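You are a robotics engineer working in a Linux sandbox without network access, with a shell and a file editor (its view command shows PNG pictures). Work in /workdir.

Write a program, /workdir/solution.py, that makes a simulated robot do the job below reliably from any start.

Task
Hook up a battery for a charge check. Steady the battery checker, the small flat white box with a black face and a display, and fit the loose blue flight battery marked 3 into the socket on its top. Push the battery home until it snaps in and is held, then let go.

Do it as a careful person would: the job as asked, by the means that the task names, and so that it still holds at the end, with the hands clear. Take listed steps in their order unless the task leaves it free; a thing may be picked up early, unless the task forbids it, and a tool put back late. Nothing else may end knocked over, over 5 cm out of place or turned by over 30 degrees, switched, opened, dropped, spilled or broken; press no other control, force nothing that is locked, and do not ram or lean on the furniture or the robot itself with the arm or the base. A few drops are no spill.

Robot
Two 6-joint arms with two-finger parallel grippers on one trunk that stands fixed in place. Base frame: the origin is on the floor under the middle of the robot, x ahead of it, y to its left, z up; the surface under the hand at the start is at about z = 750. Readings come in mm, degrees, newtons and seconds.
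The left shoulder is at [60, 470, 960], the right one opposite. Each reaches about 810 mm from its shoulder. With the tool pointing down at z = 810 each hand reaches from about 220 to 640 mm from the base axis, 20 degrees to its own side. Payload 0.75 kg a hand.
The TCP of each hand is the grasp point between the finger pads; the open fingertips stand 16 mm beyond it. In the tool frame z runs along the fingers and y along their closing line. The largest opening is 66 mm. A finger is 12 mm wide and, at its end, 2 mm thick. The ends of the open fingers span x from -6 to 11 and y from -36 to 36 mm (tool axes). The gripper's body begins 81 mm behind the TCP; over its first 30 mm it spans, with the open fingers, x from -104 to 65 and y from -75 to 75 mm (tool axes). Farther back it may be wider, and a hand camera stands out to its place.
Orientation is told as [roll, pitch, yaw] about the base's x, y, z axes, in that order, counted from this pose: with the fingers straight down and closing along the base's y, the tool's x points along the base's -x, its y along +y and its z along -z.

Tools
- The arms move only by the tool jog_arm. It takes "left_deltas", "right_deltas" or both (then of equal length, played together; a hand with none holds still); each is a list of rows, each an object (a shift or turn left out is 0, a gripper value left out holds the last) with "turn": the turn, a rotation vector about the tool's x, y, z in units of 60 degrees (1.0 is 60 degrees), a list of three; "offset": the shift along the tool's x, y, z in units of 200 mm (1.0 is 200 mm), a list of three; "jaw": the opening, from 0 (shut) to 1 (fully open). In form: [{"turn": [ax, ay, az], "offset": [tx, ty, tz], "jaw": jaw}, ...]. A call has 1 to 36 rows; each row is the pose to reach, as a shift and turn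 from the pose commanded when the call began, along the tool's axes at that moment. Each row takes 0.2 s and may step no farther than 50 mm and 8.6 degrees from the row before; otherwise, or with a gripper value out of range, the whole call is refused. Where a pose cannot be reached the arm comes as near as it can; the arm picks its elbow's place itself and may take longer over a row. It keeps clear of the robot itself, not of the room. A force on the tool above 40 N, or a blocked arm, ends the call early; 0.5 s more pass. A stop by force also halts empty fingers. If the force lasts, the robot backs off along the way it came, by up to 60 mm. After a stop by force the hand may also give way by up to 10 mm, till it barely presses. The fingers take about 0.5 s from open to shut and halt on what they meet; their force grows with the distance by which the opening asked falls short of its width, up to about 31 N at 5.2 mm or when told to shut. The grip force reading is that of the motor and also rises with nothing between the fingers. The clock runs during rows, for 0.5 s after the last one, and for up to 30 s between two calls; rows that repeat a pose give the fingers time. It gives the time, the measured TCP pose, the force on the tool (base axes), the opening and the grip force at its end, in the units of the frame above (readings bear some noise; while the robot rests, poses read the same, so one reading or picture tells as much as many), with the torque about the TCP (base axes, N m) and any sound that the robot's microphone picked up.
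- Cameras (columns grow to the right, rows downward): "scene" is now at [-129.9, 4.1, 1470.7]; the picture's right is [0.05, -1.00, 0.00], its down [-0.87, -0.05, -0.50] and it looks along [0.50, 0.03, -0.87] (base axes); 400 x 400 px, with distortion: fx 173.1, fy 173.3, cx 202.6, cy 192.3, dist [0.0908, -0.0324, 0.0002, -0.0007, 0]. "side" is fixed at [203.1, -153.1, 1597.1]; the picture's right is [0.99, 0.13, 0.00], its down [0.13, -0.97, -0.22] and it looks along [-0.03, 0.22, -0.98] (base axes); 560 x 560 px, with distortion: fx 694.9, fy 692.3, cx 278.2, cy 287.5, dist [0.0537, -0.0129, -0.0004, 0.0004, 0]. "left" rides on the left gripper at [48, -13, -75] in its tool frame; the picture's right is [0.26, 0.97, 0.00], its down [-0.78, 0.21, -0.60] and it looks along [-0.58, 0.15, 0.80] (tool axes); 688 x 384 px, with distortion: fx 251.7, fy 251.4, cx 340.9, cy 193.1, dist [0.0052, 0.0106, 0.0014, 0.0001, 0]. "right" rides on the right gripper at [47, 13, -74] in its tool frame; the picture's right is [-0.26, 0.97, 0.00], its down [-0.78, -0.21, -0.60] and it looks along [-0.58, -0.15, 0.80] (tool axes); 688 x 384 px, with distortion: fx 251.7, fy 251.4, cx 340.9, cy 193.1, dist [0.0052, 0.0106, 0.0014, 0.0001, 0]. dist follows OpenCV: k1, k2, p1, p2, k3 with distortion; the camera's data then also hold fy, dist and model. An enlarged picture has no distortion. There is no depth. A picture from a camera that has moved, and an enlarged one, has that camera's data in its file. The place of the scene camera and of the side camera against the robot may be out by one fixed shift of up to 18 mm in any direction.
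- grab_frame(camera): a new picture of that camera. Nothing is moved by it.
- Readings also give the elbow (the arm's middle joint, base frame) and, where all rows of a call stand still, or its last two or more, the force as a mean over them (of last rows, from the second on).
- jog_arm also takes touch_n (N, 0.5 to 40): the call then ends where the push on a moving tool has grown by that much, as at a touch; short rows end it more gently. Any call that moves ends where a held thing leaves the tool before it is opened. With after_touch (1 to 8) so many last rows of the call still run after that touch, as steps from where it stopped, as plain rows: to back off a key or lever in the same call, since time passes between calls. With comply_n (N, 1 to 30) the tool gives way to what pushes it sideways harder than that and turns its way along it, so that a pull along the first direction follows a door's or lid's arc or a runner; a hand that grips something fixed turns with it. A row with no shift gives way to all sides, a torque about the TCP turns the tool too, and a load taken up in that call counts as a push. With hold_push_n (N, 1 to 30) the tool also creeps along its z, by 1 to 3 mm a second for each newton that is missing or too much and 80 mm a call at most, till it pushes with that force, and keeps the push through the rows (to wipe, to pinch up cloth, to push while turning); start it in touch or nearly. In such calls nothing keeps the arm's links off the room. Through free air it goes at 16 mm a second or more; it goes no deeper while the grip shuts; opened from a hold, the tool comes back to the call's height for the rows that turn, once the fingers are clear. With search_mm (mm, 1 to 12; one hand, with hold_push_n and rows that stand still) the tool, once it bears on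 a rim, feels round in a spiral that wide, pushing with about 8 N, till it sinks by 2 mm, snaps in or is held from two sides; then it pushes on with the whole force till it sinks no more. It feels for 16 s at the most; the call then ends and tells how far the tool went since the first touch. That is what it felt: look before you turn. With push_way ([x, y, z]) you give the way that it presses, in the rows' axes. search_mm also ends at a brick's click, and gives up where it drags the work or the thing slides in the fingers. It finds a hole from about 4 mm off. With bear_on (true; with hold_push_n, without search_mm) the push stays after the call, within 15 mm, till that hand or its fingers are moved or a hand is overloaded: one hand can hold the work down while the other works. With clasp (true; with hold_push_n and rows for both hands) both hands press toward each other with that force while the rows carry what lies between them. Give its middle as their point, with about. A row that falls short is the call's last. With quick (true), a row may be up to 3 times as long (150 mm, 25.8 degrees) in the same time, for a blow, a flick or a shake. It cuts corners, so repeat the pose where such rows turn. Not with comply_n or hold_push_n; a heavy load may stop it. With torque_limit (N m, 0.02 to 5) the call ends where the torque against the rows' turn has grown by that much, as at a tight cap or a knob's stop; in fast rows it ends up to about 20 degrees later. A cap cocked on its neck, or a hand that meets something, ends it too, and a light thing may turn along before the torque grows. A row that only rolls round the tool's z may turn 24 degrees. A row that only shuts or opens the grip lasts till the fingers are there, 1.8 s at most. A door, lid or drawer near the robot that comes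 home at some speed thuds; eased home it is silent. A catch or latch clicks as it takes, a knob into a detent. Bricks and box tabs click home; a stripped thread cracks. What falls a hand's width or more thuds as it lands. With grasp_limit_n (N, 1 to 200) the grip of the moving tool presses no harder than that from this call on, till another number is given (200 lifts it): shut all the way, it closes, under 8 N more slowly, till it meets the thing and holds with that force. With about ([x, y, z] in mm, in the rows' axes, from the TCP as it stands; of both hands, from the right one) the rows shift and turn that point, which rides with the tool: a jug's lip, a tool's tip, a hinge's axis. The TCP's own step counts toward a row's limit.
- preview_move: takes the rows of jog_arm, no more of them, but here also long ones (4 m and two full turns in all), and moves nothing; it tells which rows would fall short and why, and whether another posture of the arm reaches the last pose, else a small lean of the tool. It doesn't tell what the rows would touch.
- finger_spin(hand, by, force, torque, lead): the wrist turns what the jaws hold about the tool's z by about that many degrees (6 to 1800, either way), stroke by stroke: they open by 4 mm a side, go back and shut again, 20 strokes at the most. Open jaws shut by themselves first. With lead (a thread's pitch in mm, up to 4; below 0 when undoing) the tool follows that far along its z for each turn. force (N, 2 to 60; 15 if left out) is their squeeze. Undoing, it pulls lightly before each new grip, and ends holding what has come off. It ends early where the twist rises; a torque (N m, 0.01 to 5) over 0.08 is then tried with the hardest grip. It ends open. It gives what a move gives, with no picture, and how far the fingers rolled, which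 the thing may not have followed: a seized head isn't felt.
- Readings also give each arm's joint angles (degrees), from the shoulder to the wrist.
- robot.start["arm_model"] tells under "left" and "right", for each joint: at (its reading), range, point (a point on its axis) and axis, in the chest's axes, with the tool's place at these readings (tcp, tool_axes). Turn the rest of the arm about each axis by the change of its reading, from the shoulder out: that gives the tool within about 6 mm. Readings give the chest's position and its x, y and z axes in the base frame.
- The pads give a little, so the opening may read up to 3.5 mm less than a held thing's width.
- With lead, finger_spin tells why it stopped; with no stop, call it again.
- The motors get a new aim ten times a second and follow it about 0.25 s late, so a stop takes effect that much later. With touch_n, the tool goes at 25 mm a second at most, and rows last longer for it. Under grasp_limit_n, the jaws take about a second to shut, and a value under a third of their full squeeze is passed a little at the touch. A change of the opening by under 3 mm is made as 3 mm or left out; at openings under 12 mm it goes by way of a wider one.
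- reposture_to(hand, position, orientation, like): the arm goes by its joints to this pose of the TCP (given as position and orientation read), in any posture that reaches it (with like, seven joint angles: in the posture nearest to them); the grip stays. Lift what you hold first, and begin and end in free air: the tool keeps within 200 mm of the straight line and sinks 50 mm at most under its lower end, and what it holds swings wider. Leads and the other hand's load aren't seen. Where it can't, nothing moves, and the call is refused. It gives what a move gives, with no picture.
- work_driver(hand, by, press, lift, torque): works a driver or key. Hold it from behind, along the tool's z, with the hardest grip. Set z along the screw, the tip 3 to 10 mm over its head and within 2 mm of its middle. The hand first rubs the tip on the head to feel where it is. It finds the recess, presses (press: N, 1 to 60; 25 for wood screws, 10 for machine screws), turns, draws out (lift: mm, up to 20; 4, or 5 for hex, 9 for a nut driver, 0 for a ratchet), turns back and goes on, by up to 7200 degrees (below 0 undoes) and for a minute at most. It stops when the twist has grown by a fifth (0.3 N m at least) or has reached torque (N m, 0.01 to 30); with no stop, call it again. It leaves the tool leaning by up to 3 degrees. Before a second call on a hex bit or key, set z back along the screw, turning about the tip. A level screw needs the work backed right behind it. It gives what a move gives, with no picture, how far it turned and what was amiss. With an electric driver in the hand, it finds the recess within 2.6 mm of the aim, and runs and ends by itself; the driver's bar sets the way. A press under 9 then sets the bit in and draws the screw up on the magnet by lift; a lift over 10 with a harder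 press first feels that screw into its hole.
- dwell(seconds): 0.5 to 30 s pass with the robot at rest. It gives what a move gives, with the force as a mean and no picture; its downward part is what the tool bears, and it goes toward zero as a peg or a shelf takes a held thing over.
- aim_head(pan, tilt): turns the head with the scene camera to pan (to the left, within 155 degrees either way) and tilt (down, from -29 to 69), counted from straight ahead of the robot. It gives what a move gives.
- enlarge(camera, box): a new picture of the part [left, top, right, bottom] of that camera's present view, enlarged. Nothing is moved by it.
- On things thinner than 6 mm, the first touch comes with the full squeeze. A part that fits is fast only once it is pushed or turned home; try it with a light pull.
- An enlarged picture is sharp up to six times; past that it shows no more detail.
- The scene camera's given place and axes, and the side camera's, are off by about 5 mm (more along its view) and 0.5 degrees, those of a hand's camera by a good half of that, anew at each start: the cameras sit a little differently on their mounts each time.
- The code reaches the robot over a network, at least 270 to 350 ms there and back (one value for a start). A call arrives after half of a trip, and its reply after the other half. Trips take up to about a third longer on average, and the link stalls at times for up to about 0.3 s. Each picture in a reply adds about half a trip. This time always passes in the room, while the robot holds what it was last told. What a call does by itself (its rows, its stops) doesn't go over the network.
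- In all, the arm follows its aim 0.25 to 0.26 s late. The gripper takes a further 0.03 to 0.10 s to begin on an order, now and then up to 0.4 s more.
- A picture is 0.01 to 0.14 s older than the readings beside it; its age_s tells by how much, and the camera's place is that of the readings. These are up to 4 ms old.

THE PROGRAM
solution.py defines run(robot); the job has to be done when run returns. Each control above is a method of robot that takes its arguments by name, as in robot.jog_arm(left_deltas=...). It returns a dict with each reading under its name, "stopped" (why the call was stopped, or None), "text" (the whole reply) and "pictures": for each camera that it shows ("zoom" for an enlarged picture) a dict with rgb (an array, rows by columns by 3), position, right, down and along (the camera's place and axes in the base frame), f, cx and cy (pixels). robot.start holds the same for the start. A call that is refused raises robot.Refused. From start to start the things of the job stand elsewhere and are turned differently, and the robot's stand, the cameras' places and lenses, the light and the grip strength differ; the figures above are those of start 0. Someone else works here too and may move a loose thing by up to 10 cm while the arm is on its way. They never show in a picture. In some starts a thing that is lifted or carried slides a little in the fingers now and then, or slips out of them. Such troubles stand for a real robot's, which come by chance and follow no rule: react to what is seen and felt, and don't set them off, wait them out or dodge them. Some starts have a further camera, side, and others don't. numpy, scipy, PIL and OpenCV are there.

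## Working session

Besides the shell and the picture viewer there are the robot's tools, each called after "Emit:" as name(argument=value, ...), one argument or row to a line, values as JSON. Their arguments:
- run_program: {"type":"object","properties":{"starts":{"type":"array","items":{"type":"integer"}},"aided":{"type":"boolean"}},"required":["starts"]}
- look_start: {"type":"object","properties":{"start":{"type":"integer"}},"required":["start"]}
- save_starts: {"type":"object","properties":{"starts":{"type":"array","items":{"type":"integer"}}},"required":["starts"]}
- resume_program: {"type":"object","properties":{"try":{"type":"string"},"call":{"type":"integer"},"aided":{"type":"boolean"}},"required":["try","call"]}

Start 0 reads:
time: 0.0
left_position: [374.7, 185.5, 989.9]
left_orientation: [0.5, 0.5, -0.1]
left_force: [-0.1, -0.8, 0.1]
left_moment: [-0.03, 0.07, 0.02]
left_width: 65.9
left_grip_force: 0.1
left_joint angles: [42.1, 14.0, 0.0, 85.1, 0.0, 81.7, 42.0]
left_elbow: [156.9, 383.0, 1237.1]
right_position: [321.4, -148.1, 1042.6]
right_orientation: [-0.5, 0.4, 0.1]
right_force: [0.5, 0.6, 0.3]
right_moment: [-0.06, 0.02, -0.01]
right_width: 65.9
right_grip_force: 0.1
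right_joint angles: [50.9, 11.3, 0.0, 78.7, 0.0, 90.7, 50.8]
right_elbow: [134.0, -379.0, 1242.9]
chest position: [-0.0, 0.0, 960.0]
chest axes: [[1.0, -0.0002, 0.0], [0.0002, 1.0, 0.0], [0.0, 0.0, 1.0]]
head pan, tilt: [3.0, 60.2]
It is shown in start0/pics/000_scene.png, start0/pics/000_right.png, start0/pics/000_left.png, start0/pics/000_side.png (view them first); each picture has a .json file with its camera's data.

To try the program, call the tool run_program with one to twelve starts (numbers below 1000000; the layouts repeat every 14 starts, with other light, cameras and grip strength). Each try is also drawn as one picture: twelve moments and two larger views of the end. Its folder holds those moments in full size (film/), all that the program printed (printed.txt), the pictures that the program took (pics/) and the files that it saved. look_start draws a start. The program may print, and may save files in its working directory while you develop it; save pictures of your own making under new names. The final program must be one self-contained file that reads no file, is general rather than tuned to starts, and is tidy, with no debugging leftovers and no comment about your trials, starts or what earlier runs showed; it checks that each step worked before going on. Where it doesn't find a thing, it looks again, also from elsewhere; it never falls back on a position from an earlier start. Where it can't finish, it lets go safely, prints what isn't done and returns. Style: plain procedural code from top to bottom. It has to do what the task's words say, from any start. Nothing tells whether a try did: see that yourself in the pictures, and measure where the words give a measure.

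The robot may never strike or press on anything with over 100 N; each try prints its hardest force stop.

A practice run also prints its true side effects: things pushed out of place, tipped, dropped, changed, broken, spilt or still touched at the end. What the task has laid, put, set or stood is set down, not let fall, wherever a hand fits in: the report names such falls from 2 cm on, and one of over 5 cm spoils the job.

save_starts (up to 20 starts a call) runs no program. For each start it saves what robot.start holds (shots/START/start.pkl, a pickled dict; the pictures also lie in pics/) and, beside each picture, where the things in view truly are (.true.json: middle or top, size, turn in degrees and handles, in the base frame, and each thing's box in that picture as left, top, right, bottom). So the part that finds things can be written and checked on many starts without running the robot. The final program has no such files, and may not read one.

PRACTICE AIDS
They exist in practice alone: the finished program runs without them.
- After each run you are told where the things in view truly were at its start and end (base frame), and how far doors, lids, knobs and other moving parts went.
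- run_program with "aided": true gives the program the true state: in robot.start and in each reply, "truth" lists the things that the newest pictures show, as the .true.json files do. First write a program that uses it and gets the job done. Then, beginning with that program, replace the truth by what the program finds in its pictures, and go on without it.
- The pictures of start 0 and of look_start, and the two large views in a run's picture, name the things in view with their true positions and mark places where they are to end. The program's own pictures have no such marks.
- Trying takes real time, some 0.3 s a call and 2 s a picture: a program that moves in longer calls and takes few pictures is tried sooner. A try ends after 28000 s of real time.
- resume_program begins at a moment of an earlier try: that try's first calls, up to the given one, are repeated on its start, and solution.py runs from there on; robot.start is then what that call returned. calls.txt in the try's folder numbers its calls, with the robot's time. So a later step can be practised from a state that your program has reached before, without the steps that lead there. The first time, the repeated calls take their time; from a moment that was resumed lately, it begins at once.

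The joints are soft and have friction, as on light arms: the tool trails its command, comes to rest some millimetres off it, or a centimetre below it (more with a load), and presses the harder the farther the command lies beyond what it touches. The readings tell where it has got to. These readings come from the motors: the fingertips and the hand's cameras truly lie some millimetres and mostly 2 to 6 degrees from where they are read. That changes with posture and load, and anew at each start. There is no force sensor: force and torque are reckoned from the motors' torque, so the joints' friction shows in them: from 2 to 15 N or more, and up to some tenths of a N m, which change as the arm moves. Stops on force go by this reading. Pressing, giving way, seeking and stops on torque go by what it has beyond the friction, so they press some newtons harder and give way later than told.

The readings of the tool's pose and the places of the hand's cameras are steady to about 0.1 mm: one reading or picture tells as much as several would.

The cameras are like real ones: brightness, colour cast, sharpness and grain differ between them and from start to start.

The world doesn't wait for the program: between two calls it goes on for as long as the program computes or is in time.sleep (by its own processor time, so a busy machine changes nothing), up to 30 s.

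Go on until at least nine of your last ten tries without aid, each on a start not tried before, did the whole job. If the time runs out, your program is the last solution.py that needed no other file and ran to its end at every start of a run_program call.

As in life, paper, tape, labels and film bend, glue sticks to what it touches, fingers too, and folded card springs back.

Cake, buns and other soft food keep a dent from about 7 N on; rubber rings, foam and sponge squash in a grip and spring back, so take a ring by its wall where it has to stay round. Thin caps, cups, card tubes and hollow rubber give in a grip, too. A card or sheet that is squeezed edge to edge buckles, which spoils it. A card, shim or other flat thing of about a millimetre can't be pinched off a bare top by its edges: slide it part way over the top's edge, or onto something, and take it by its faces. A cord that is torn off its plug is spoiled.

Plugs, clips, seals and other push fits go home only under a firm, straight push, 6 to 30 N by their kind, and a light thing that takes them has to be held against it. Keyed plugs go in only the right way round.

```bash
cd /workdir; ls -laR . | head -50; cat start0/pics/*.json; nproc; free -g; python3 -V; pip list 2>/dev/null
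```

```text
.:
total 16
drwxr-xr-x  4 agent agent 4096 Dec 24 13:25 .
drwxr-xr-x 22 root  root  4096 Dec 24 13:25 ..
drwxr-xr-x  2 agent agent 4096 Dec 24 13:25 pics
drwxr-xr-x  3 agent agent 4096 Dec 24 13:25 start0

./pics:
total 8
drwxr-xr-x 2 agent agent 4096 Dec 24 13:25 .
drwxr-xr-x 4 agent agent 4096 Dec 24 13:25 ..

./start0:
total 12
drwxr-xr-x 3 agent agent 4096 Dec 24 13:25 .
drwxr-xr-x 4 agent agent 4096 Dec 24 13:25 ..
drwxr-xr-x 2 agent agent 4096 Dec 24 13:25 pics

./start0/pics:
total 1296
drwxr-xr-x 2 agent agent   4096 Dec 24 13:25 .
drwxr-xr-x 3 agent agent   4096 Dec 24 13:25 ..
-rw-r--r-- 1 agent agent    273 Jan  1  1970 000_left.json
-rw-r--r-- 1 agent agent 304320 Jan  1  1970 000_left.png
-rw-r--r-- 1 agent agent    276 Jan  1  1970 000_right.json
-rw-r--r-- 1 agent agent 381874 Jan  1  1970 000_right.png
-rw-r--r-- 1 agent agent    272 Jan  1  1970 000_scene.json
-rw-r--r-- 1 agent agent 244928 Jan  1  1970 000_scene.png
-rw-r--r-- 1 agent agent    275 Jan  1  1970 000_side.json
-rw-r--r-- 1 agent agent 363235 Jan  1  1970 000_side.png
{"position": [327.6, 171.9, 1063.7], "right": [-0.2544, 0.9671, 0.0102], "down": [0.7807, 0.1991, 0.5923], "along": [0.5708, 0.1587, -0.8057], "f": 251.7, "cx": 340.9, "cy": 193.1, "fy": 251.4, "dist": [0.0052, 0.0106, 0.0014, 0.0001, 0], "model": "radial", "age_s": 0.072}{"position": [273.9, -135.3, 1116.3], "right": [0.2552, 0.9668, -0.0103], "down": [0.7798, -0.1994, 0.5934], "along": [0.5717, -0.1594, -0.8048], "f": 251.7, "cx": 340.9, "cy": 193.1, "fy": 251.4, "dist": [0.0052, 0.0106, 0.0014, 0.0001, 0], "model": "radial", "age_s": 0.082}{"position": [-129.9, 4.1, 1470.7], "right": [0.053, -0.9986, 0.0], "down": [-0.8664, -0.046, -0.4972], "along": [0.4965, 0.0263, -0.8677], "f": 173.1, "cx": 202.6, "cy": 192.3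, "fy": 173.3, "dist": [0.0908, -0.0324, 0.0002, -0.0007, 0], "model": "radial", "age_s": 0.078}{"position": [203.1, -153.1, 1597.1], "right": [0.9911, 0.1331, 0.0], "down": [0.1298, -0.9664, -0.2219], "along": [-0.0295, 0.2199, -0.9751], "f": 694.9, "cx": 278.2, "cy": 287.5, "fy": 692.3, "dist": [0.0537, -0.0129, -0.0004, 0.0004, 0], "model": "radial", "age_s": 0.095}2
               total        used        free      shared  buff/cache   available
Mem:               3           0           3           0           0           3
Swap:              0           0           0
Python 3.13.15
```

View /workdir/start0/pics/000_scene.png

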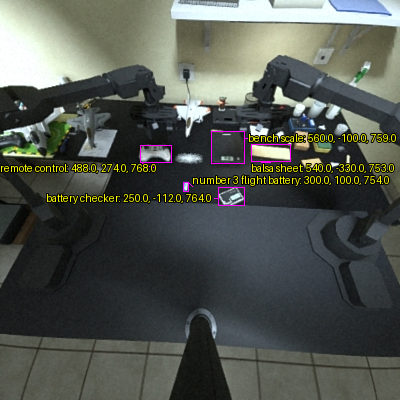

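View /workdir/start0/pics/000_right.png

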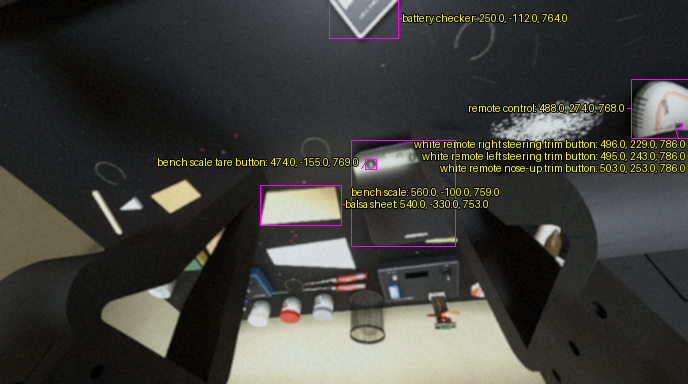

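View /workdir/start0/pics/000_left.png

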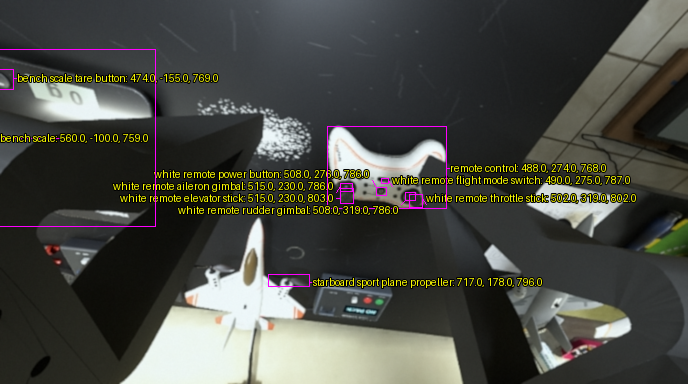

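View /workdir/start0/pics/000_side.png

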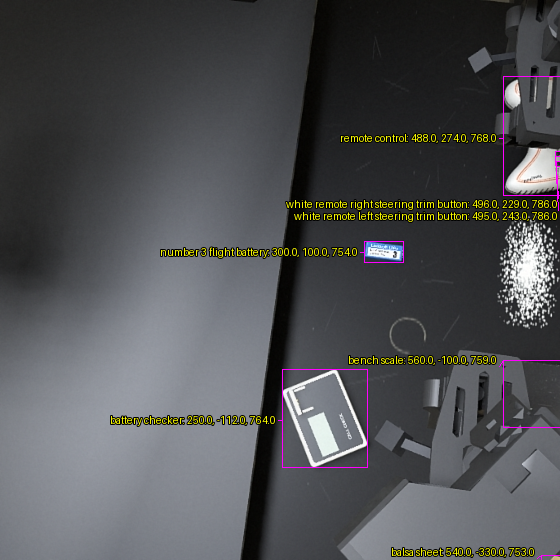

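Emit:
save_starts(
  starts=[0,1,2,3,4,5,6,7,8,9,10,11,12,13,14,15,16,17,18,19],
)

```text
shots/0: start.pkl, pics/000_scene.true.json, pics/000_right.true.json, pics/000_left.true.json, pics/000_side.true.json
shots/1: start.pkl, pics/000_scene.true.json, pics/000_right.true.json, pics/000_left.true.json, pics/000_side.true.json
shots/2: start.pkl, pics/000_scene.true.json, pics/000_right.true.json, pics/000_left.true.json, pics/000_side.true.json
shots/3: start.pkl, pics/000_scene.true.json, pics/000_right.true.json, pics/000_left.true.json, pics/000_side.true.json
shots/4: start.pkl, pics/000_scene.true.json, pics/000_right.true.json, pics/000_left.true.json, pics/000_side.true.json
shots/5: start.pkl, pics/000_scene.true.json, pics/000_right.true.json, pics/000_left.true.json, pics/000_side.true.json
shots/6: start.pkl, pics/000_scene.true.json, pics/000_right.true.json, pics/000_left.true.json, pics/000_side.true.json
shots/7: start.pkl, pics/000_scene.true.json, pics/000_right.true.json, pics/000_left.true.json, pics/000_side.true.json
shots/8: start.pkl, pics/000_scene.true.json, pics/000_right.true.json, pics/000_left.true.json, pics/000_side.true.json
shots/9: start.pkl, pics/000_scene.true.json, pics/000_right.true.json, pics/000_left.true.json, pics/000_side.true.json
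shots/10: start.pkl, pics/000_scene.true.json, pics/000_right.true.json, pics/000_left.true.json, pics/000_side.true.json
shots/11: start.pkl, pics/000_scene.true.json, pics/000_right.true.json, pics/000_left.true.json, pics/000_side.true.json
shots/12: start.pkl, pics/000_scene.true.json, pics/000_right.true.json, pics/000_left.true.json, pics/000_side.true.json
shots/13: start.pkl, pics/000_scene.true.json, pics/000_right.true.json, pics/000_left.true.json, pics/000_side.true.json
shots/14: start.pkl, pics/000_scene.true.json, pics/000_right.true.json, pics/000_left.true.json, pics/000_side.true.json
shots/15: start.pkl, pics/000_scene.true.json, pics/000_right.true.json, pics/000_left.true.json, pics/000_side.true.json
shots/16: start.pkl, pics/000_scene.true.json, pics/000_right.true.json, pics/000_left.true.json, pics/000_side.true.json
shots/17: start.pkl, pics/000_scene.true.json, pics/000_right.true.json, pics/000_left.true.json, pics/000_side.true.json
shots/18: start.pkl, pics/000_scene.true.json, pics/000_right.true.json, pics/000_left.true.json, pics/000_side.true.json
shots/19: start.pkl, pics/000_scene.true.json, pics/000_right.true.json, pics/000_left.true.json, pics/000_side.true.json
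```

```bash
cd /workdir; ls shots/0 shots/0/pics; cat shots/0/pics/000_side.true.json; echo; python3 -c "
import pickle
s=pickle.load(open('shots/0/start.pkl','rb'))
for k,v in s.items():
    if k=='pictures':
        for c,p in v.items(): print(c,{a:(b if a!='rgb' else b.shape) for a,b in p.items()})
    else: print(k,repr(v))
"
```

```text
shots/0:
pics
start.pkl

shots/0/pics:
000_left.json
000_left.png
000_left.true.json
000_right.json
000_right.png
000_right.true.json
000_scene.json
000_scene.png
000_scene.true.json
000_side.json
000_side.png
000_side.true.json
{"time_s": 0.0, "things": [{"name": "battery checker", "centre": [250.0, -112.0, 764.0], "size": [95.0, 70.0, 29.0], "yaw": 119.0, "tilt": 0, "foot_top_z": [750.0, 779.0], "box": [282, 369, 367, 467]}, {"name": "white remote elevator stick", "centre": [515.0, 230.0, 803.0], "handles": [[515.0, 230.0, 805.0]], "moves": "turns", "axis": [0.08, -1.0, 0.0], "pivot": [515.0, 230.0, 780.0], "now": 0.0, "shut_open": [0.0, 22.0]}, {"name": "white remote right steering trim button", "centre": [496.0, 229.0, 786.0], "handles": [[496.0, 229.0, 787.0]], "moves": "slides", "axis": [0.0, 0.0, -1.0], "now": -0.0, "shut_open": [0.0, 1.0], "box": [556, 161, 561, 166]}, {"name": "white remote left steering trim button", "centre": [495.0, 243.0, 786.0], "handles": [[495.0, 243.0, 787.0]], "moves": "slides", "axis": [0.0, 0.0, -1.0], "now": -0.0, "shut_open": [0.0, 1.0], "box": [555, 151, 561, 156]}, {"name": "white remote flight mode switch", "centre": [490.0, 275.0, 787.0], "handles": [[490.0, 275.0, 787.0]], "moves": "slides", "axis": [0.08, -1.0, 0.0], "now": 4.0, "shut_open": [0.0, 8.0]}, {"name": "white remote nose-up trim button", "centre": [503.0, 253.0, 786.0], "handles": [[503.0, 253.0, 787.0]], "moves": "slides", "axis":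 [0.0, 0.0, -1.0], "now": -0.0, "shut_open": [0.0, 1.0]}, {"name": "white remote aileron gimbal", "centre": [515.0, 230.0, 786.0], "moves": "turns", "axis": [-1.0, -0.08, 0.0], "pivot": [515.0, 230.0, 780.0], "now": 0.0, "shut_open": [-22.0, 22.0]}, {"name": "white remote power button", "centre": [508.0, 276.0, 786.0], "handles": [[508.0, 276.0, 787.0]], "moves": "slides", "axis": [0.0, 0.0, -1.0], "now": -0.0, "shut_open": [0.0, 1.0]}, {"name": "white remote throttle stick", "centre": [502.0, 319.0, 802.0], "handles": [[501.0, 319.0, 804.0]], "moves": "turns", "axis": [-0.08, 1.0, 0.0], "pivot": [508.0, 319.0, 780.0], "now": -0.0, "shut_open": [0.0, 32.0]}, {"name": "number 3 flight battery", "centre": [300.0, 100.0, 754.0], "size": [20.0, 46.0, 9.0], "yaw": -90.0, "tilt": 0, "foot_top_z": [750.0, 759.0], "box": [364, 241, 403, 262]}, {"name": "remote control", "centre": [488.0, 274.0, 768.0], "size": [157.0, 107.0, 35.0], "yaw": -85.0, "tilt": 0, "foot_top_z": [750.0, 785.0], "box": [503, 76, 568, 195]}, {"name": "white remote rudder gimbal", "centre": [508.0, 319.0, 786.0], "moves": "turns", "axis": [-1.0, -0.08, 0.0], "pivot": [508.0, 319.0, 780.0], "now": 0.0, "shut_open": [-22.0, 22.0]}, {"name": "bench scale tare button", "centre": [474.0, -155.0, 769.0], "handles": [[474.0, -155.0, 771.0]], "moves": "slides", "axis": [0.0, 0.0, -1.0], "now": -0.0, "shut_open": [0.0, 2.0]}, {"name": "bench scale", "centre": [560.0, -100.0, 759.0], "size": [170.0, 220.0, 18.0], "yaw": -90.0, "tilt": 0, "foot_top_z": [750.0, 768.0], "box": [503, 360, 567, 427]}, {"name": "starboard sport plane propeller", "centre": [717.0, 178.0, 796.0], "moves": "turns", "axis": [-0.98, 0.18, 0.0], "pivot": [717.0, 178.0, 796.0], "now": -0.0, "shut_open": [0.0, 360.0]}, {"name": "balsa sheet", "centre":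 [540.0, -330.0, 753.0], "size": [200.0, 75.0, 6.0], "yaw": -96.0, "tilt": 0, "foot_top_z": [750.0, 756.0], "box": [541, 555, 569, 577]}]}
stopped None
text 'time: 0.0\nleft_position: [374.7, 185.5, 989.9]\nleft_orientation: [0.5, 0.5, -0.1]\nleft_force: [-0.1, -0.8, 0.1]\nleft_moment: [-0.03, 0.07, 0.02]\nleft_width: 65.9\nleft_grip_force: 0.1\nleft_joint angles: [42.1, 14.0, 0.0, 85.1, 0.0, 81.7, 42.0]\nleft_elbow: [156.9, 383.0, 1237.1]\nright_position: [321.4, -148.1, 1042.6]\nright_orientation: [-0.5, 0.4, 0.1]\nright_force: [0.5, 0.6, 0.3]\nright_moment: [-0.06, 0.02, -0.01]\nright_width: 65.9\nright_grip_force: 0.1\nright_joint angles: [50.9, 11.3, 0.0, 78.7, 0.0, 90.7, 50.8]\nright_elbow: [134.0, -379.0, 1242.9]\nchest position: [-0.0, 0.0, 960.0]\nchest axes: [[1.0, -0.0002, 0.0], [0.0002, 1.0, 0.0], [0.0, 0.0, 1.0]]\nhead pan, tilt: [3.0, 60.2]'
time 0.0
left_position [374.7, 185.5, 989.9]
left_orientation [0.5, 0.5, -0.1]
left_force [-0.1, -0.8, 0.1]
left_moment [-0.03, 0.07, 0.02]
left_width 65.9
left_grip_force 0.1
left_joint angles [42.1, 14.0, 0.0, 85.1, 0.0, 81.7, 42.0]
left_elbow [156.9, 383.0, 1237.1]
right_position [321.4, -148.1, 1042.6]
right_orientation [-0.5, 0.4, 0.1]
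right_force [0.5, 0.6, 0.3]
right_moment [-0.06, 0.02, -0.01]
right_width 65.9
right_grip_force 0.1
right_joint angles [50.9, 11.3, 0.0, 78.7, 0.0, 90.7, 50.8]
right_elbow [134.0, -379.0, 1242.9]
chest position [-0.0, 0.0, 960.0]
chest axes [[1.0, -0.0002, 0.0], [0.0002, 1.0, 0.0], [0.0, 0.0, 1.0]]
head pan, tilt [3.0, 60.2]
scene {'position': array([-129.9,    4.1, 1470.7]), 'right': array([ 0.053 , -0.9986,  0.    ]), 'down': array([-0.8664, -0.046 , -0.4972]), 'along': array([ 0.4965,  0.0263, -0.8677]), 'f': 173.1, 'cx': 202.6, 'cy': 192.3, 'fy': 173.3, 'dist': array([ 0.0908, -0.0324,  0.0002, -0.0007,  0.    ]), 'model': 'radial', 'age_s': 0.078, 'rgb': (400, 400, 3)}
right {'position': array([ 273.9, -135.3, 1116.3]), 'right': array([ 0.2552,  0.9668, -0.0103]), 'down': array([ 0.7798, -0.1994,  0.5934]), 'along': array([ 0.5717, -0.1594, -0.8048]), 'f': 251.7, 'cx': 340.9, 'cy': 193.1, 'fy': 251.4, 'dist': array([0.0052, 0.0106, 0.0014, 0.0001, 0.    ]), 'model': 'radial', 'age_s': 0.082, 'rgb': (384, 688, 3)}
left {'position': array([ 327.6,  171.9, 1063.7]), 'right': array([-0.2544,  0.9671,  0.0102]), 'down': array([0.7807, 0.1991, 0.5923]), 'along': array([ 0.5708,  0.1587, -0.8057]), 'f': 251.7, 'cx': 340.9, 'cy': 193.1, 'fy': 251.4, 'dist': array([0.0052, 0.0106, 0.0014, 0.0001, 0.    ]), 'model': 'radial', 'age_s': 0.072, 'rgb': (384, 688, 3)}
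side {'position': array([ 203.1, -153.1, 1597.1]), 'right': array([0.9911, 0.1331, 0.    ]), 'down': array([ 0.1298, -0.9664, -0.2219]), 'along': array([-0.0295,  0.2199, -0.9751]), 'f': 694.9, 'cx': 278.2, 'cy': 287.5, 'fy': 692.3, 'dist': array([ 0.0537, -0.0129, -0.0004,  0.0004,  0.    ]), 'model': 'radial', 'age_s': 0.095, 'rgb': (560, 560, 3)}
arm_model {'left': {'at': [42.1, 13.96, 0.0, 85.08, -0.01, 81.66, 42.0], 'range': [[-175.0, 175.0], [-104.0, 70.0], [0.0, 0.0], [2.0, 178.0], [-175.0, 175.0], [-105.0, 126.0], [-175.0, 175.0]], 'point': [[60.0, 470.0, -48.0], [60.0, 470.0, 0.0], [60.0, 470.0, 0.0], [156.6, 382.7, 276.8], [303.1, 250.3, 245.3], [376.4, 184.1, 229.6], [375.4, 185.0, 124.9]], 'axis': [[0.0, 0.0, -1.0], [0.6704, 0.742, 0.0], [0.0, 0.0, 0.0], [0.6704, 0.742, 0.0], [-0.7327, 0.6621, 0.1572], [0.6705, 0.7419, 0.0001], [0.0091, -0.0084, 0.9999]], 'slides': [False, False, False, False, False, False, False], 'tcp': [374.7, 185.8, 29.9], 'tool_axes': [[-1.0, 0.001, 0.0083], [0.0011, 1.0, 0.0083], [-0.0083, 0.0084, -0.9999]]}, 'right': {'at': [50.93, 11.29, 0.0, 78.73, 0.01, 90.66, 50.8], 'range': [[-175.0, 175.0], [-104.0, 70.0], [0.0, 0.0], [2.0, 178.0], [-175.0, 175.0], [-105.0, 126.0], [-175.0, 175.0]], 'point': [[60.0, -470.0, -48.1], [60.0, -470.0, 0.0], [60.0, -470.0, 0.0], [133.8, -379.1, 282.5], [259.9, -223.8, 282.4], [322.9, -146.2, 282.4], [322.1, -147.1, 177.7]], 'axis': [[0.0, 0.0, 1.0], [-0.7763, 0.6303, 0.0], [0.0, 0.0, 0.0], [-0.7763, 0.6303, 0.0], [0.6303, 0.7763, -0.0004], [-0.7763, 0.6303, 0.0003], [-0.0077, -0.0091, -0.9999]], 'slides': [False, False, False, False, False, False, False], 'tcp': [321.5, -148.0, 82.7], 'tool_axes': [[-1.0, -0.0013, 0.007], [-0.0014, 1.0, -0.0091], [-0.0069, -0.0091, -0.9999]]}}
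```

```bash
cd /workdir; python3 -c "
import pickle,json,glob
for i in range(20):
    s=pickle.load(open(f'shots/{i}/start.pkl','rb'))
    th={}
    for f in glob.glob(f'shots/{i}/pics/*.true.json'):
        j=json.load(open(f))
        for t in (j if isinstance(j,list) else j.get('things',j)):
            th[t['name']]=t
    print(i,list(s['pictures']),s['left_position'],s['right_position'],s.get('chest position'))
    for n,t in th.items():
        if 'battery' in n: print('    ',{k:v for k,v in t.items() if k!='box'})
"
```

```text
0 ['scene', 'right', 'left', 'side'] [374.7, 185.5, 989.9] [321.4, -148.1, 1042.6] [-0.0, 0.0, 960.0]
     {'name': 'battery checker', 'centre': [250.0, -112.0, 764.0], 'size': [95.0, 70.0, 29.0], 'yaw': 119.0, 'tilt': 0, 'foot_top_z': [750.0, 779.0]}
     {'name': 'number 3 flight battery', 'centre': [300.0, 100.0, 754.0], 'size': [20.0, 46.0, 9.0], 'yaw': -90.0, 'tilt': 0, 'foot_top_z': [750.0, 759.0]}
1 ['scene', 'right', 'left', 'side'] [414.9, 288.4, 972.4] [288.0, -33.5, 1043.2] [-0.0, -0.0, 960.1]
     {'name': 'battery checker', 'centre': [314.0, 24.0, 764.0], 'size': [95.0, 70.0, 29.0], 'yaw': 177.0, 'tilt': 0, 'foot_top_z': [750.0, 779.0]}
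2 ['scene', 'right', 'left', 'side'] [387.2, 157.7, 953.0] [387.6, -154.7, 966.0] [-0.1, 0.1, 960.0]
     {'name': 'battery checker', 'centre': [292.0, -45.0, 764.0], 'size': [95.0, 70.0, 29.0], 'yaw': 5.0, 'tilt': 0, 'foot_top_z': [750.0, 779.0]}
3 ['scene', 'right', 'left', 'side'] [365.5, 204.1, 1005.6] [397.6, -127.2, 951.7] [-0.1, 0.1, 960.1]
     {'name': 'battery checker', 'centre': [284.0, -10.0, 764.0], 'size': [95.0, 70.0, 29.0], 'yaw': 76.0, 'tilt': 0, 'foot_top_z': [750.0, 779.0]}
     {'name': 'number 3 flight battery', 'centre': [300.0, 100.0, 754.0], 'size': [20.0, 46.0, 9.0], 'yaw': -90.0, 'tilt': 0, 'foot_top_z': [750.0, 759.0]}
4 ['scene', 'right', 'left', 'side'] [389.9, 322.7, 1048.7] [281.2, -68.8, 957.1] [0.0, -0.1, 959.8]
     {'name': 'battery checker', 'centre': [276.0, -23.0, 764.0], 'size': [95.0, 70.0, 29.0], 'yaw': 129.0, 'tilt': 0, 'foot_top_z': [750.0, 779.0]}
     {'name': 'number 3 flight battery', 'centre': [300.0, 150.0, 754.0], 'size': [20.0, 46.0, 9.0], 'yaw': -90.0, 'tilt': 0, 'foot_top_z': [750.0, 759.0]}
5 ['scene', 'right', 'left', 'side'] [363.5, 207.4, 1007.4] [392.7, -143.7, 961.3] [-0.1, 0.0, 960.1]
     {'name': 'battery checker', 'centre': [277.0, -29.0, 764.0], 'size': [95.0, 70.0, 29.0], 'yaw': -74.0, 'tilt': 0, 'foot_top_z': [750.0, 779.0]}
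     {'name': 'number 3 flight battery', 'centre': [300.0, 50.0, 754.0], 'size': [20.0, 46.0, 9.0], 'yaw': -90.0, 'tilt': 0, 'foot_top_z': [750.0, 759.0]}
6 ['scene', 'right', 'left', 'side'] [372.6, 190.1, 971.1] [340.5, -97.1, 1021.1] [-0.1, 0.1, 959.9]
     {'name': 'battery checker', 'centre': [285.0, -45.0, 764.0], 'size': [95.0, 70.0, 29.0], 'yaw': -21.0, 'tilt': 0, 'foot_top_z': [750.0, 779.0]}
     {'name': 'number 3 flight battery', 'centre': [300.0, 100.0, 754.0], 'size': [20.0, 46.0, 9.0], 'yaw': -90.0, 'tilt': 0, 'foot_top_z': [750.0, 759.0]}
7 ['scene', 'right', 'left', 'side'] [442.0, 234.3, 961.1] [342.0, -89.8, 997.9] [-0.1, -0.0, 959.9]
     {'name': 'battery checker', 'centre': [380.0, -37.0, 764.0], 'size': [95.0, 70.0, 29.0], 'yaw': 178.0, 'tilt': 0, 'foot_top_z': [750.0, 779.0]}
8 ['scene', 'right', 'left', 'side'] [396.9, 130.9, 950.5] [330.4, -126.7, 992.3] [0.0, -0.1, 960.1]
     {'name': 'battery checker', 'centre': [264.0, -70.0, 764.0], 'size': [95.0, 70.0, 29.0], 'yaw': 50.0, 'tilt': 0, 'foot_top_z': [750.0, 779.0]}
     {'name': 'number 3 flight battery', 'centre': [350.0, 50.0, 754.0], 'size': [20.0, 46.0, 9.0], 'yaw': -90.0, 'tilt': 0, 'foot_top_z': [750.0, 759.0]}
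9 ['scene', 'right', 'left', 'side'] [370.7, 193.3, 979.7] [283.8, -62.5, 1049.9] [-0.1, -0.0, 960.1]
     {'name': 'battery checker', 'centre': [367.0, -2.0, 764.0], 'size': [95.0, 70.0, 29.0], 'yaw': 56.0, 'tilt': 0, 'foot_top_z': [750.0, 779.0]}
     {'name': 'number 3 flight battery', 'centre': [300.0, 100.0, 754.0], 'size': [20.0, 46.0, 9.0], 'yaw': -90.0, 'tilt': 0, 'foot_top_z': [750.0, 759.0]}
10 ['scene', 'right', 'left', 'side'] [364.6, 342.5, 1057.9] [351.6, -39.3, 958.0] [-0.1, 0.1, 960.0]
     {'name': 'battery checker', 'centre': [349.0, 19.0, 764.0], 'size': [95.0, 70.0, 29.0], 'yaw': -152.0, 'tilt': 0, 'foot_top_z': [750.0, 779.0]}
     {'name': 'number 3 flight battery', 'centre': [300.0, 150.0, 754.0], 'size': [20.0, 46.0, 9.0], 'yaw': -90.0, 'tilt': 0, 'foot_top_z': [750.0, 759.0]}
11 ['scene', 'right', 'left', 'side'] [322.9, 145.9, 1009.8] [378.7, -177.5, 986.1] [0.0, -0.0, 960.0]
     {'name': 'battery checker', 'centre': [370.0, -35.0, 764.0], 'size': [95.0, 70.0, 29.0], 'yaw': 158.0, 'tilt': 0, 'foot_top_z': [750.0, 779.0]}
     {'name': 'number 3 flight battery', 'centre': [300.0, 50.0, 754.0], 'size': [20.0, 46.0, 9.0], 'yaw': -90.0, 'tilt': 0, 'foot_top_z': [750.0, 759.0]}
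12 ['scene', 'right', 'left', 'side'] [364.9, 258.2, 957.4] [341.6, -93.9, 1025.3] [-0.1, -0.0, 960.0]
     {'name': 'battery checker', 'centre': [299.0, -69.0, 764.0], 'size': [95.0, 70.0, 29.0], 'yaw': 161.0, 'tilt': 0, 'foot_top_z': [750.0, 779.0]}
     {'name': 'number 3 flight battery', 'centre': [300.0, 150.0, 754.0], 'size': [20.0, 46.0, 9.0], 'yaw': -90.0, 'tilt': 0, 'foot_top_z': [750.0, 759.0]}
13 ['scene', 'right', 'left', 'side'] [386.0, 160.7, 987.1] [328.8, -132.2, 1049.0] [-0.0, 0.1, 960.0]
     {'name': 'battery checker', 'centre': [272.0, -91.0, 764.0], 'size': [95.0, 70.0, 29.0], 'yaw': 132.0, 'tilt': 0, 'foot_top_z': [750.0, 779.0]}
     {'name': 'number 3 flight battery', 'centre': [350.0, 100.0, 754.0], 'size': [20.0, 46.0, 9.0], 'yaw': -90.0, 'tilt': 0, 'foot_top_z': [750.0, 759.0]}
14 ['scene', 'right', 'left', 'side'] [326.6, 137.2, 1057.4] [378.2, -177.7, 991.6] [0.0, 0.1, 960.0]
     {'name': 'battery checker', 'centre': [250.0, -112.0, 764.0], 'size': [95.0, 70.0, 29.0], 'yaw': 119.0, 'tilt': 0, 'foot_top_z': [750.0, 779.0]}
     {'name': 'number 3 flight battery', 'centre': [300.0, 100.0, 754.0], 'size': [20.0, 46.0, 9.0], 'yaw': -90.0, 'tilt': 0, 'foot_top_z': [750.0, 759.0]}
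15 ['scene', 'right', 'left', 'side'] [384.5, 375.4, 958.2] [288.0, -32.9, 1043.3] [0.1, 0.1, 959.9]
     {'name': 'battery checker', 'centre': [314.0, 24.0, 764.0], 'size': [95.0, 70.0, 29.0], 'yaw': 177.0, 'tilt': 0, 'foot_top_z': [750.0, 779.0]}
16 ['scene', 'right', 'left', 'side'] [366.9, 201.1, 1009.2] [416.5, -222.2, 969.5] [-0.1, -0.0, 959.9]
     {'name': 'battery checker', 'centre': [292.0, -45.0, 764.0], 'size': [95.0, 70.0, 29.0], 'yaw': 5.0, 'tilt': 0, 'foot_top_z': [750.0, 779.0]}
     {'name': 'number 3 flight battery', 'centre': [300.0, 50.0, 754.0], 'size': [20.0, 46.0, 9.0], 'yaw': -90.0, 'tilt': 0, 'foot_top_z': [750.0, 759.0]}
17 ['scene', 'right', 'left', 'side'] [385.3, 281.4, 981.4] [342.5, -90.2, 1021.2] [0.1, -0.1, 960.0]
     {'name': 'battery checker', 'centre': [284.0, -10.0, 764.0], 'size': [95.0, 70.0, 29.0], 'yaw': 76.0, 'tilt': 0, 'foot_top_z': [750.0, 779.0]}
18 ['scene', 'right', 'left', 'side'] [353.2, 224.4, 1056.6] [345.7, -73.7, 1011.5] [0.0, -0.0, 959.9]
     {'name': 'battery checker', 'centre': [276.0, -23.0, 764.0], 'size': [95.0, 70.0, 29.0], 'yaw': 129.0, 'tilt': 0, 'foot_top_z': [750.0, 779.0]}
     {'name': 'number 3 flight battery', 'centre': [300.0, 150.0, 754.0], 'size': [20.0, 46.0, 9.0], 'yaw': -90.0, 'tilt': 0, 'foot_top_z': [750.0, 759.0]}
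19 ['scene', 'right', 'left', 'side'] [362.2, 209.8, 1009.9] [337.2, -107.6, 1023.7] [0.2, 0.1, 960.1]
     {'name': 'battery checker', 'centre': [277.0, -29.0, 764.0], 'size': [95.0, 70.0, 29.0], 'yaw': -74.0, 'tilt': 0, 'foot_top_z': [750.0, 779.0]}
     {'name': 'number 3 flight battery', 'centre': [300.0, 50.0, 754.0], 'size': [20.0, 46.0, 9.0], 'yaw': -90.0, 'tilt': 0, 'foot_top_z': [750.0, 759.0]}
```

```bash
cd /workdir; mkdir -p dev; python3 -c "
from PIL import Image,ImageDraw
for cam,sz in (('side',420),('scene',400)):
  for part in (0,1):
    ids=list(range(20))[part*10:part*10+10]
    M=Image.new('RGB',(sz*4,sz*3))
    for k,i in enumerate(ids):
        im=Image.open(f'shots/{i}/pics/000_{cam}.png').resize((sz,sz))
        ImageDraw.Draw(im).text((5,5),str(i),fill='yellow')
        M.paste(im,((k%4)*sz,(k//4)*sz))
    M.save(f'dev/m_{cam}{part}.png')
"
```

```text
(no output)
```

View /workdir/dev/m_side0.png

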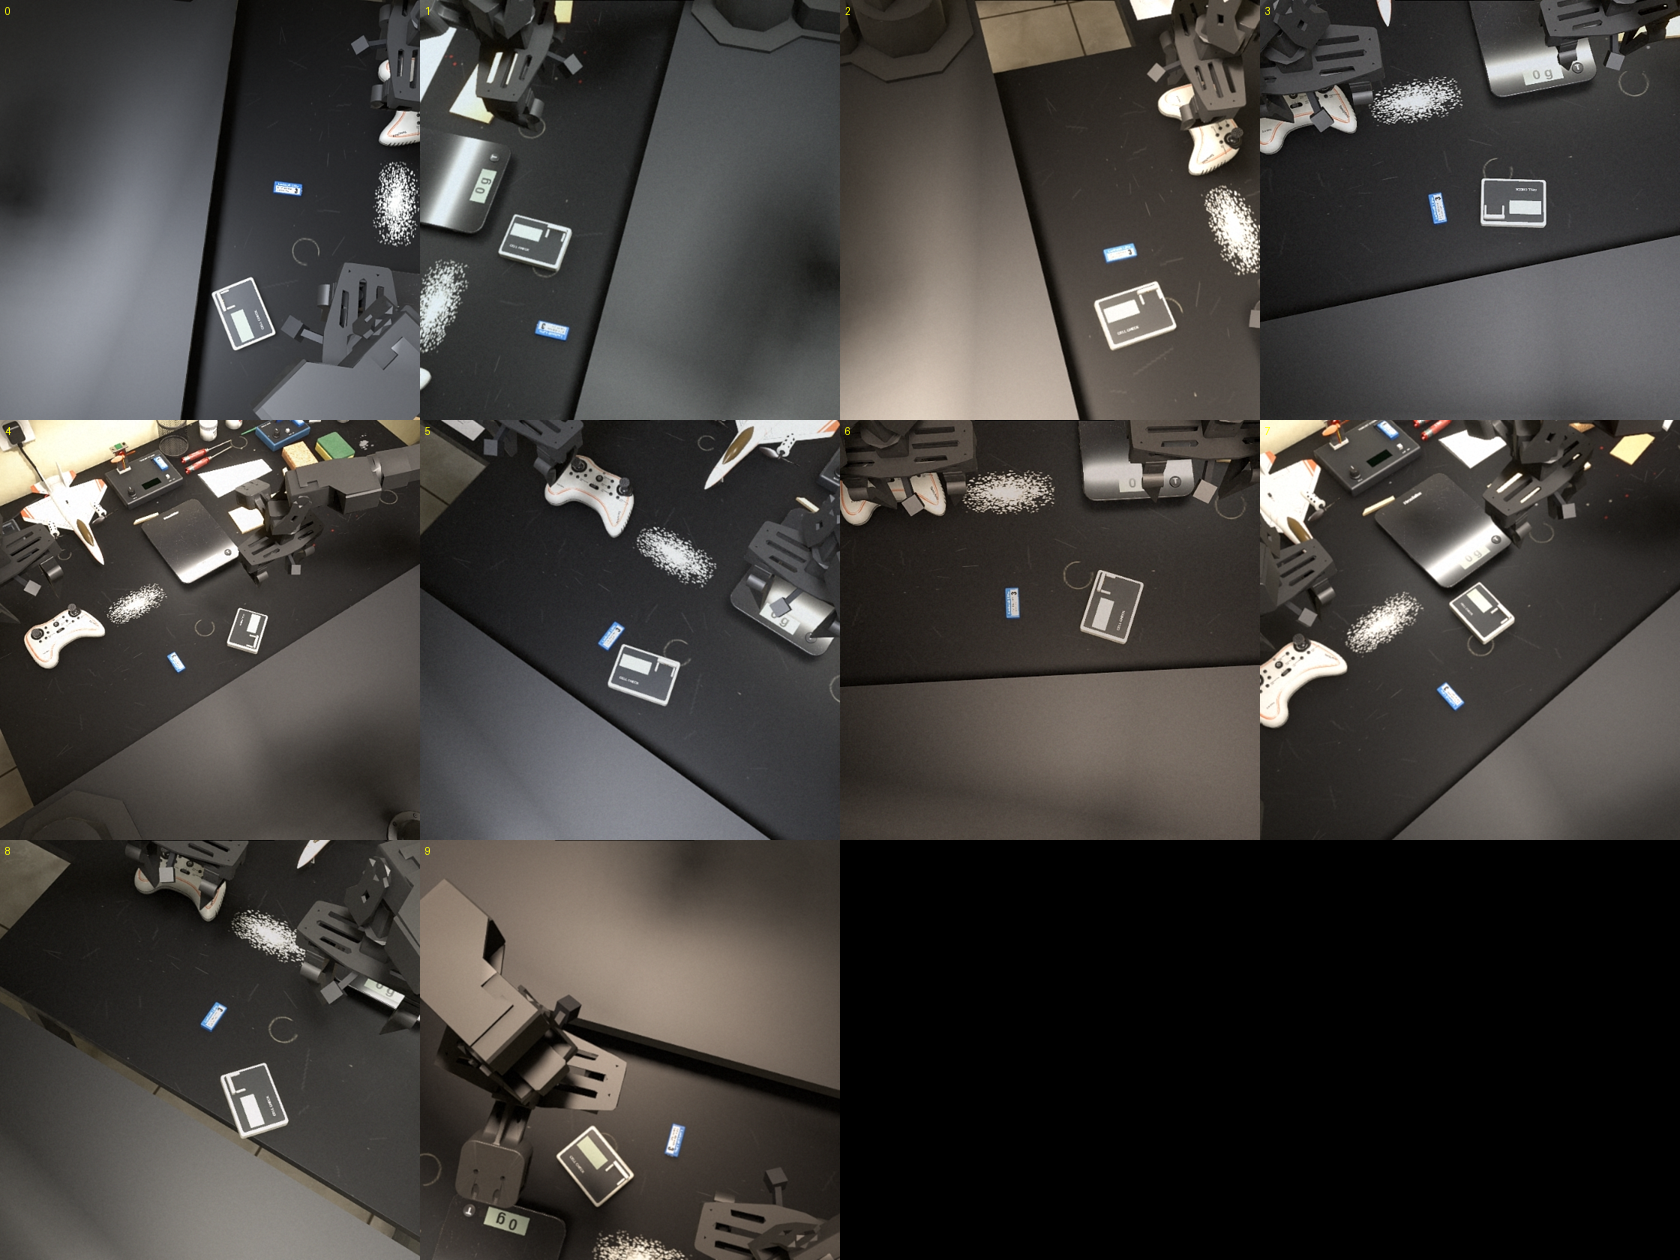

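View /workdir/dev/m_scene0.png

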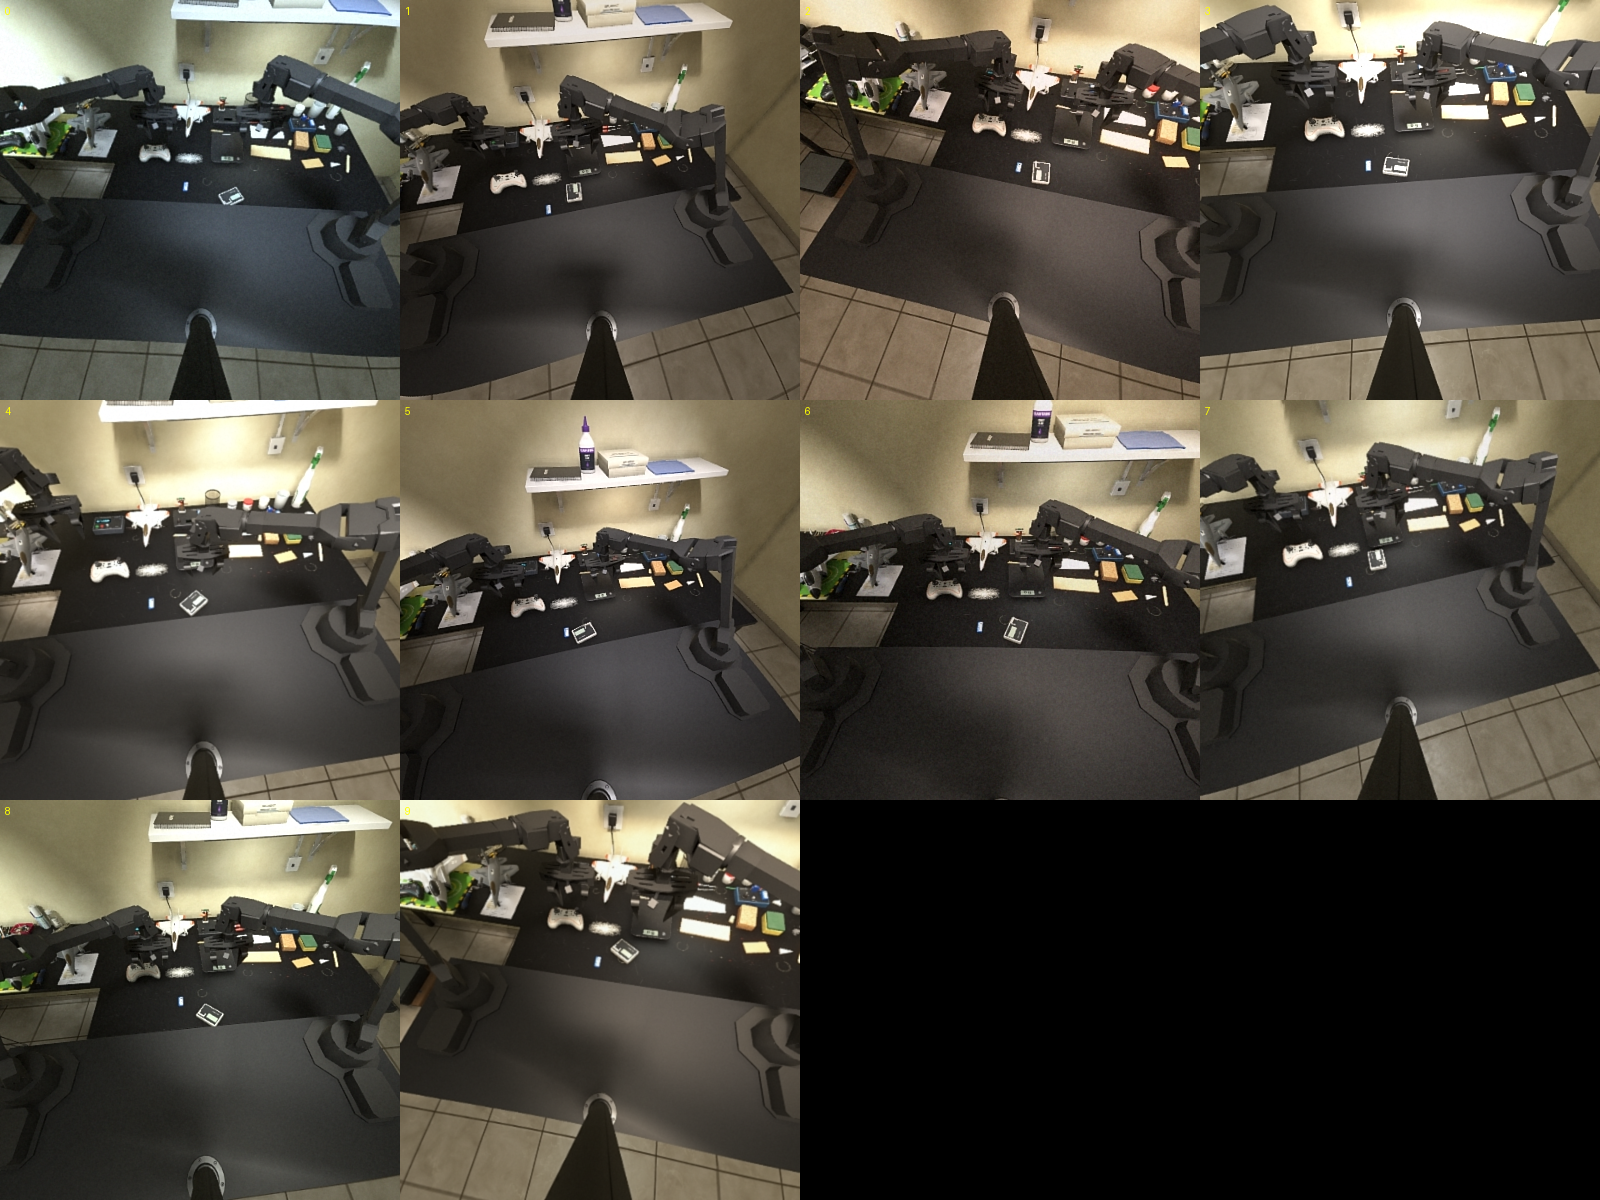

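```bash
cd /workdir; cat > dev/lib0.py <<'EOF'
import numpy as np, cv2, json, pickle, time
from scipy.spatial.transform import Rotation as Rot
R0=np.diag([-1.,1.,-1.])
def rpy(o): return Rot.from_euler('xyz',o,degrees=True).as_matrix()@R0
def pose(r,h): return np.array(r[h+'_position'],float), rpy(r[h+'_orientation'])
CMD={}
def init(robot):
    for h in ('left','right'): CMD[h]=pose(robot.start,h)
def rows_to(h,p,R,jaw=None,step=30.,dstep=7.,nmin=1):
    p0,Rr=CMD[h]
    d=Rr.T@(np.array(p,float)-p0); w=Rot.from_matrix(Rr.T@R).as_rotvec(degrees=True)
    n=max(nmin,int(np.ceil(max(np.linalg.norm(d)/step,np.linalg.norm(w)/dstep))))
    rows=[]
    for i in range(1,n+1):
        row={'offset':list(d*i/n/200),'turn':list(w*i/n/60)}
        if jaw is not None: row['jaw']=jaw
        rows.append(row)
    return rows
def go(robot,h,p,R,jaw=None,step=30.,dstep=7.,**kw):
    rows=rows_to(h,p,R,jaw,step,dstep)
    if len(rows)>35:
        p0,Rr=CMD[h]
        Rm=Rr@Rot.from_rotvec(Rot.from_matrix(Rr.T@R).as_rotvec()/2).as_matrix()
        go(robot,h,(p0+np.array(p))/2,Rm,jaw,step,dstep,**kw)
        return go(robot,h,p,R,jaw,step,dstep,**kw)
    r=robot.jog_arm(**{h+'_deltas':rows+[rows[-1]]},**kw)
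    CMD[h]=(np.array(p,float),R)
    q,Q=pose(r,h)
    print(h,'cmd',np.round(p,1),'err',np.round(q-p,1),'rot',np.round(Rot.from_matrix(Q@R.T).as_rotvec(degrees=True),1),'F',r[h+'_force'],r['stopped'],'t',r['time'])
    return r
def project(pic,P):
    d=np.atleast_2d(P)-pic['position']
    z=d@pic['along']; x=d@pic['right']/z; y=d@pic['down']/z
    k=pic.get('dist')
    if k is not None:
        r2=x*x+y*y; s=1+k[0]*r2+k[1]*r2*r2+k[4]*r2**3
        x,y=x*s+2*k[2]*x*y+k[3]*(r2+2*x*x), y*s+k[2]*(r2+2*y*y)+2*k[3]*x*y
    return np.stack([pic['cx']+pic['f']*x,pic['cy']+pic.get('fy',pic['f'])*y],-1)
def zoom(robot,cam,pic,P,half):
    u,v=project(pic,P)[0]
    H,W=pic['rgb'].shape[:2]
    u=np.clip(u,half,W-half); v=np.clip(v,half,H-half)
    return robot.enlarge(camera=cam,box=[int(u-half),int(v-half),int(u+half),int(v+half)])
EOF
cat dev/lib0.py > solution.py; cat >> solution.py <<'EOF'
def run(robot):
    init(robot)
    s=robot.start
    print(s['truth'])
    C=np.array([250,-112,775.]); B=np.array([300,100,755.])
    r=zoom(robot,'side',s['pictures']['side'],C,55); print(r['text']); print({k:(v if k!='rgb' else v.shape) for k,v in r['pictures']['zoom'].items()})
    r=zoom(robot,'side',s['pictures']['side'],B,30)
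    r=go(robot,'left',B+[5,0,50],rpy([0,0,0])); print(r['text']); print(r['pictures'].keys())
    p=robot.grab_frame(camera='left')['pictures']['left']
    zoom(robot,'left',p,B,70)
    for yaw in (-90,-180+10):
        r=go(robot,'left',B+[0,0,30],rpy([0,0,yaw])); print(r['text'])
        p=robot.grab_frame(camera='left')['pictures']['left']
        zoom(robot,'left',p,B,80)
    go(robot,'left',[300,250,950],rpy([0,0,-90]))
    S=np.array([222,-95,775.])
    for yaw in (0,29,119,160):
        r=go(robot,'right',S+[0,0,40],rpy([0,0,yaw])); print(r['text'])
        p=robot.grab_frame(camera='right')['pictures']['right']
        zoom(robot,'right',p,S,90)
EOF
```

```text
(no output)
```

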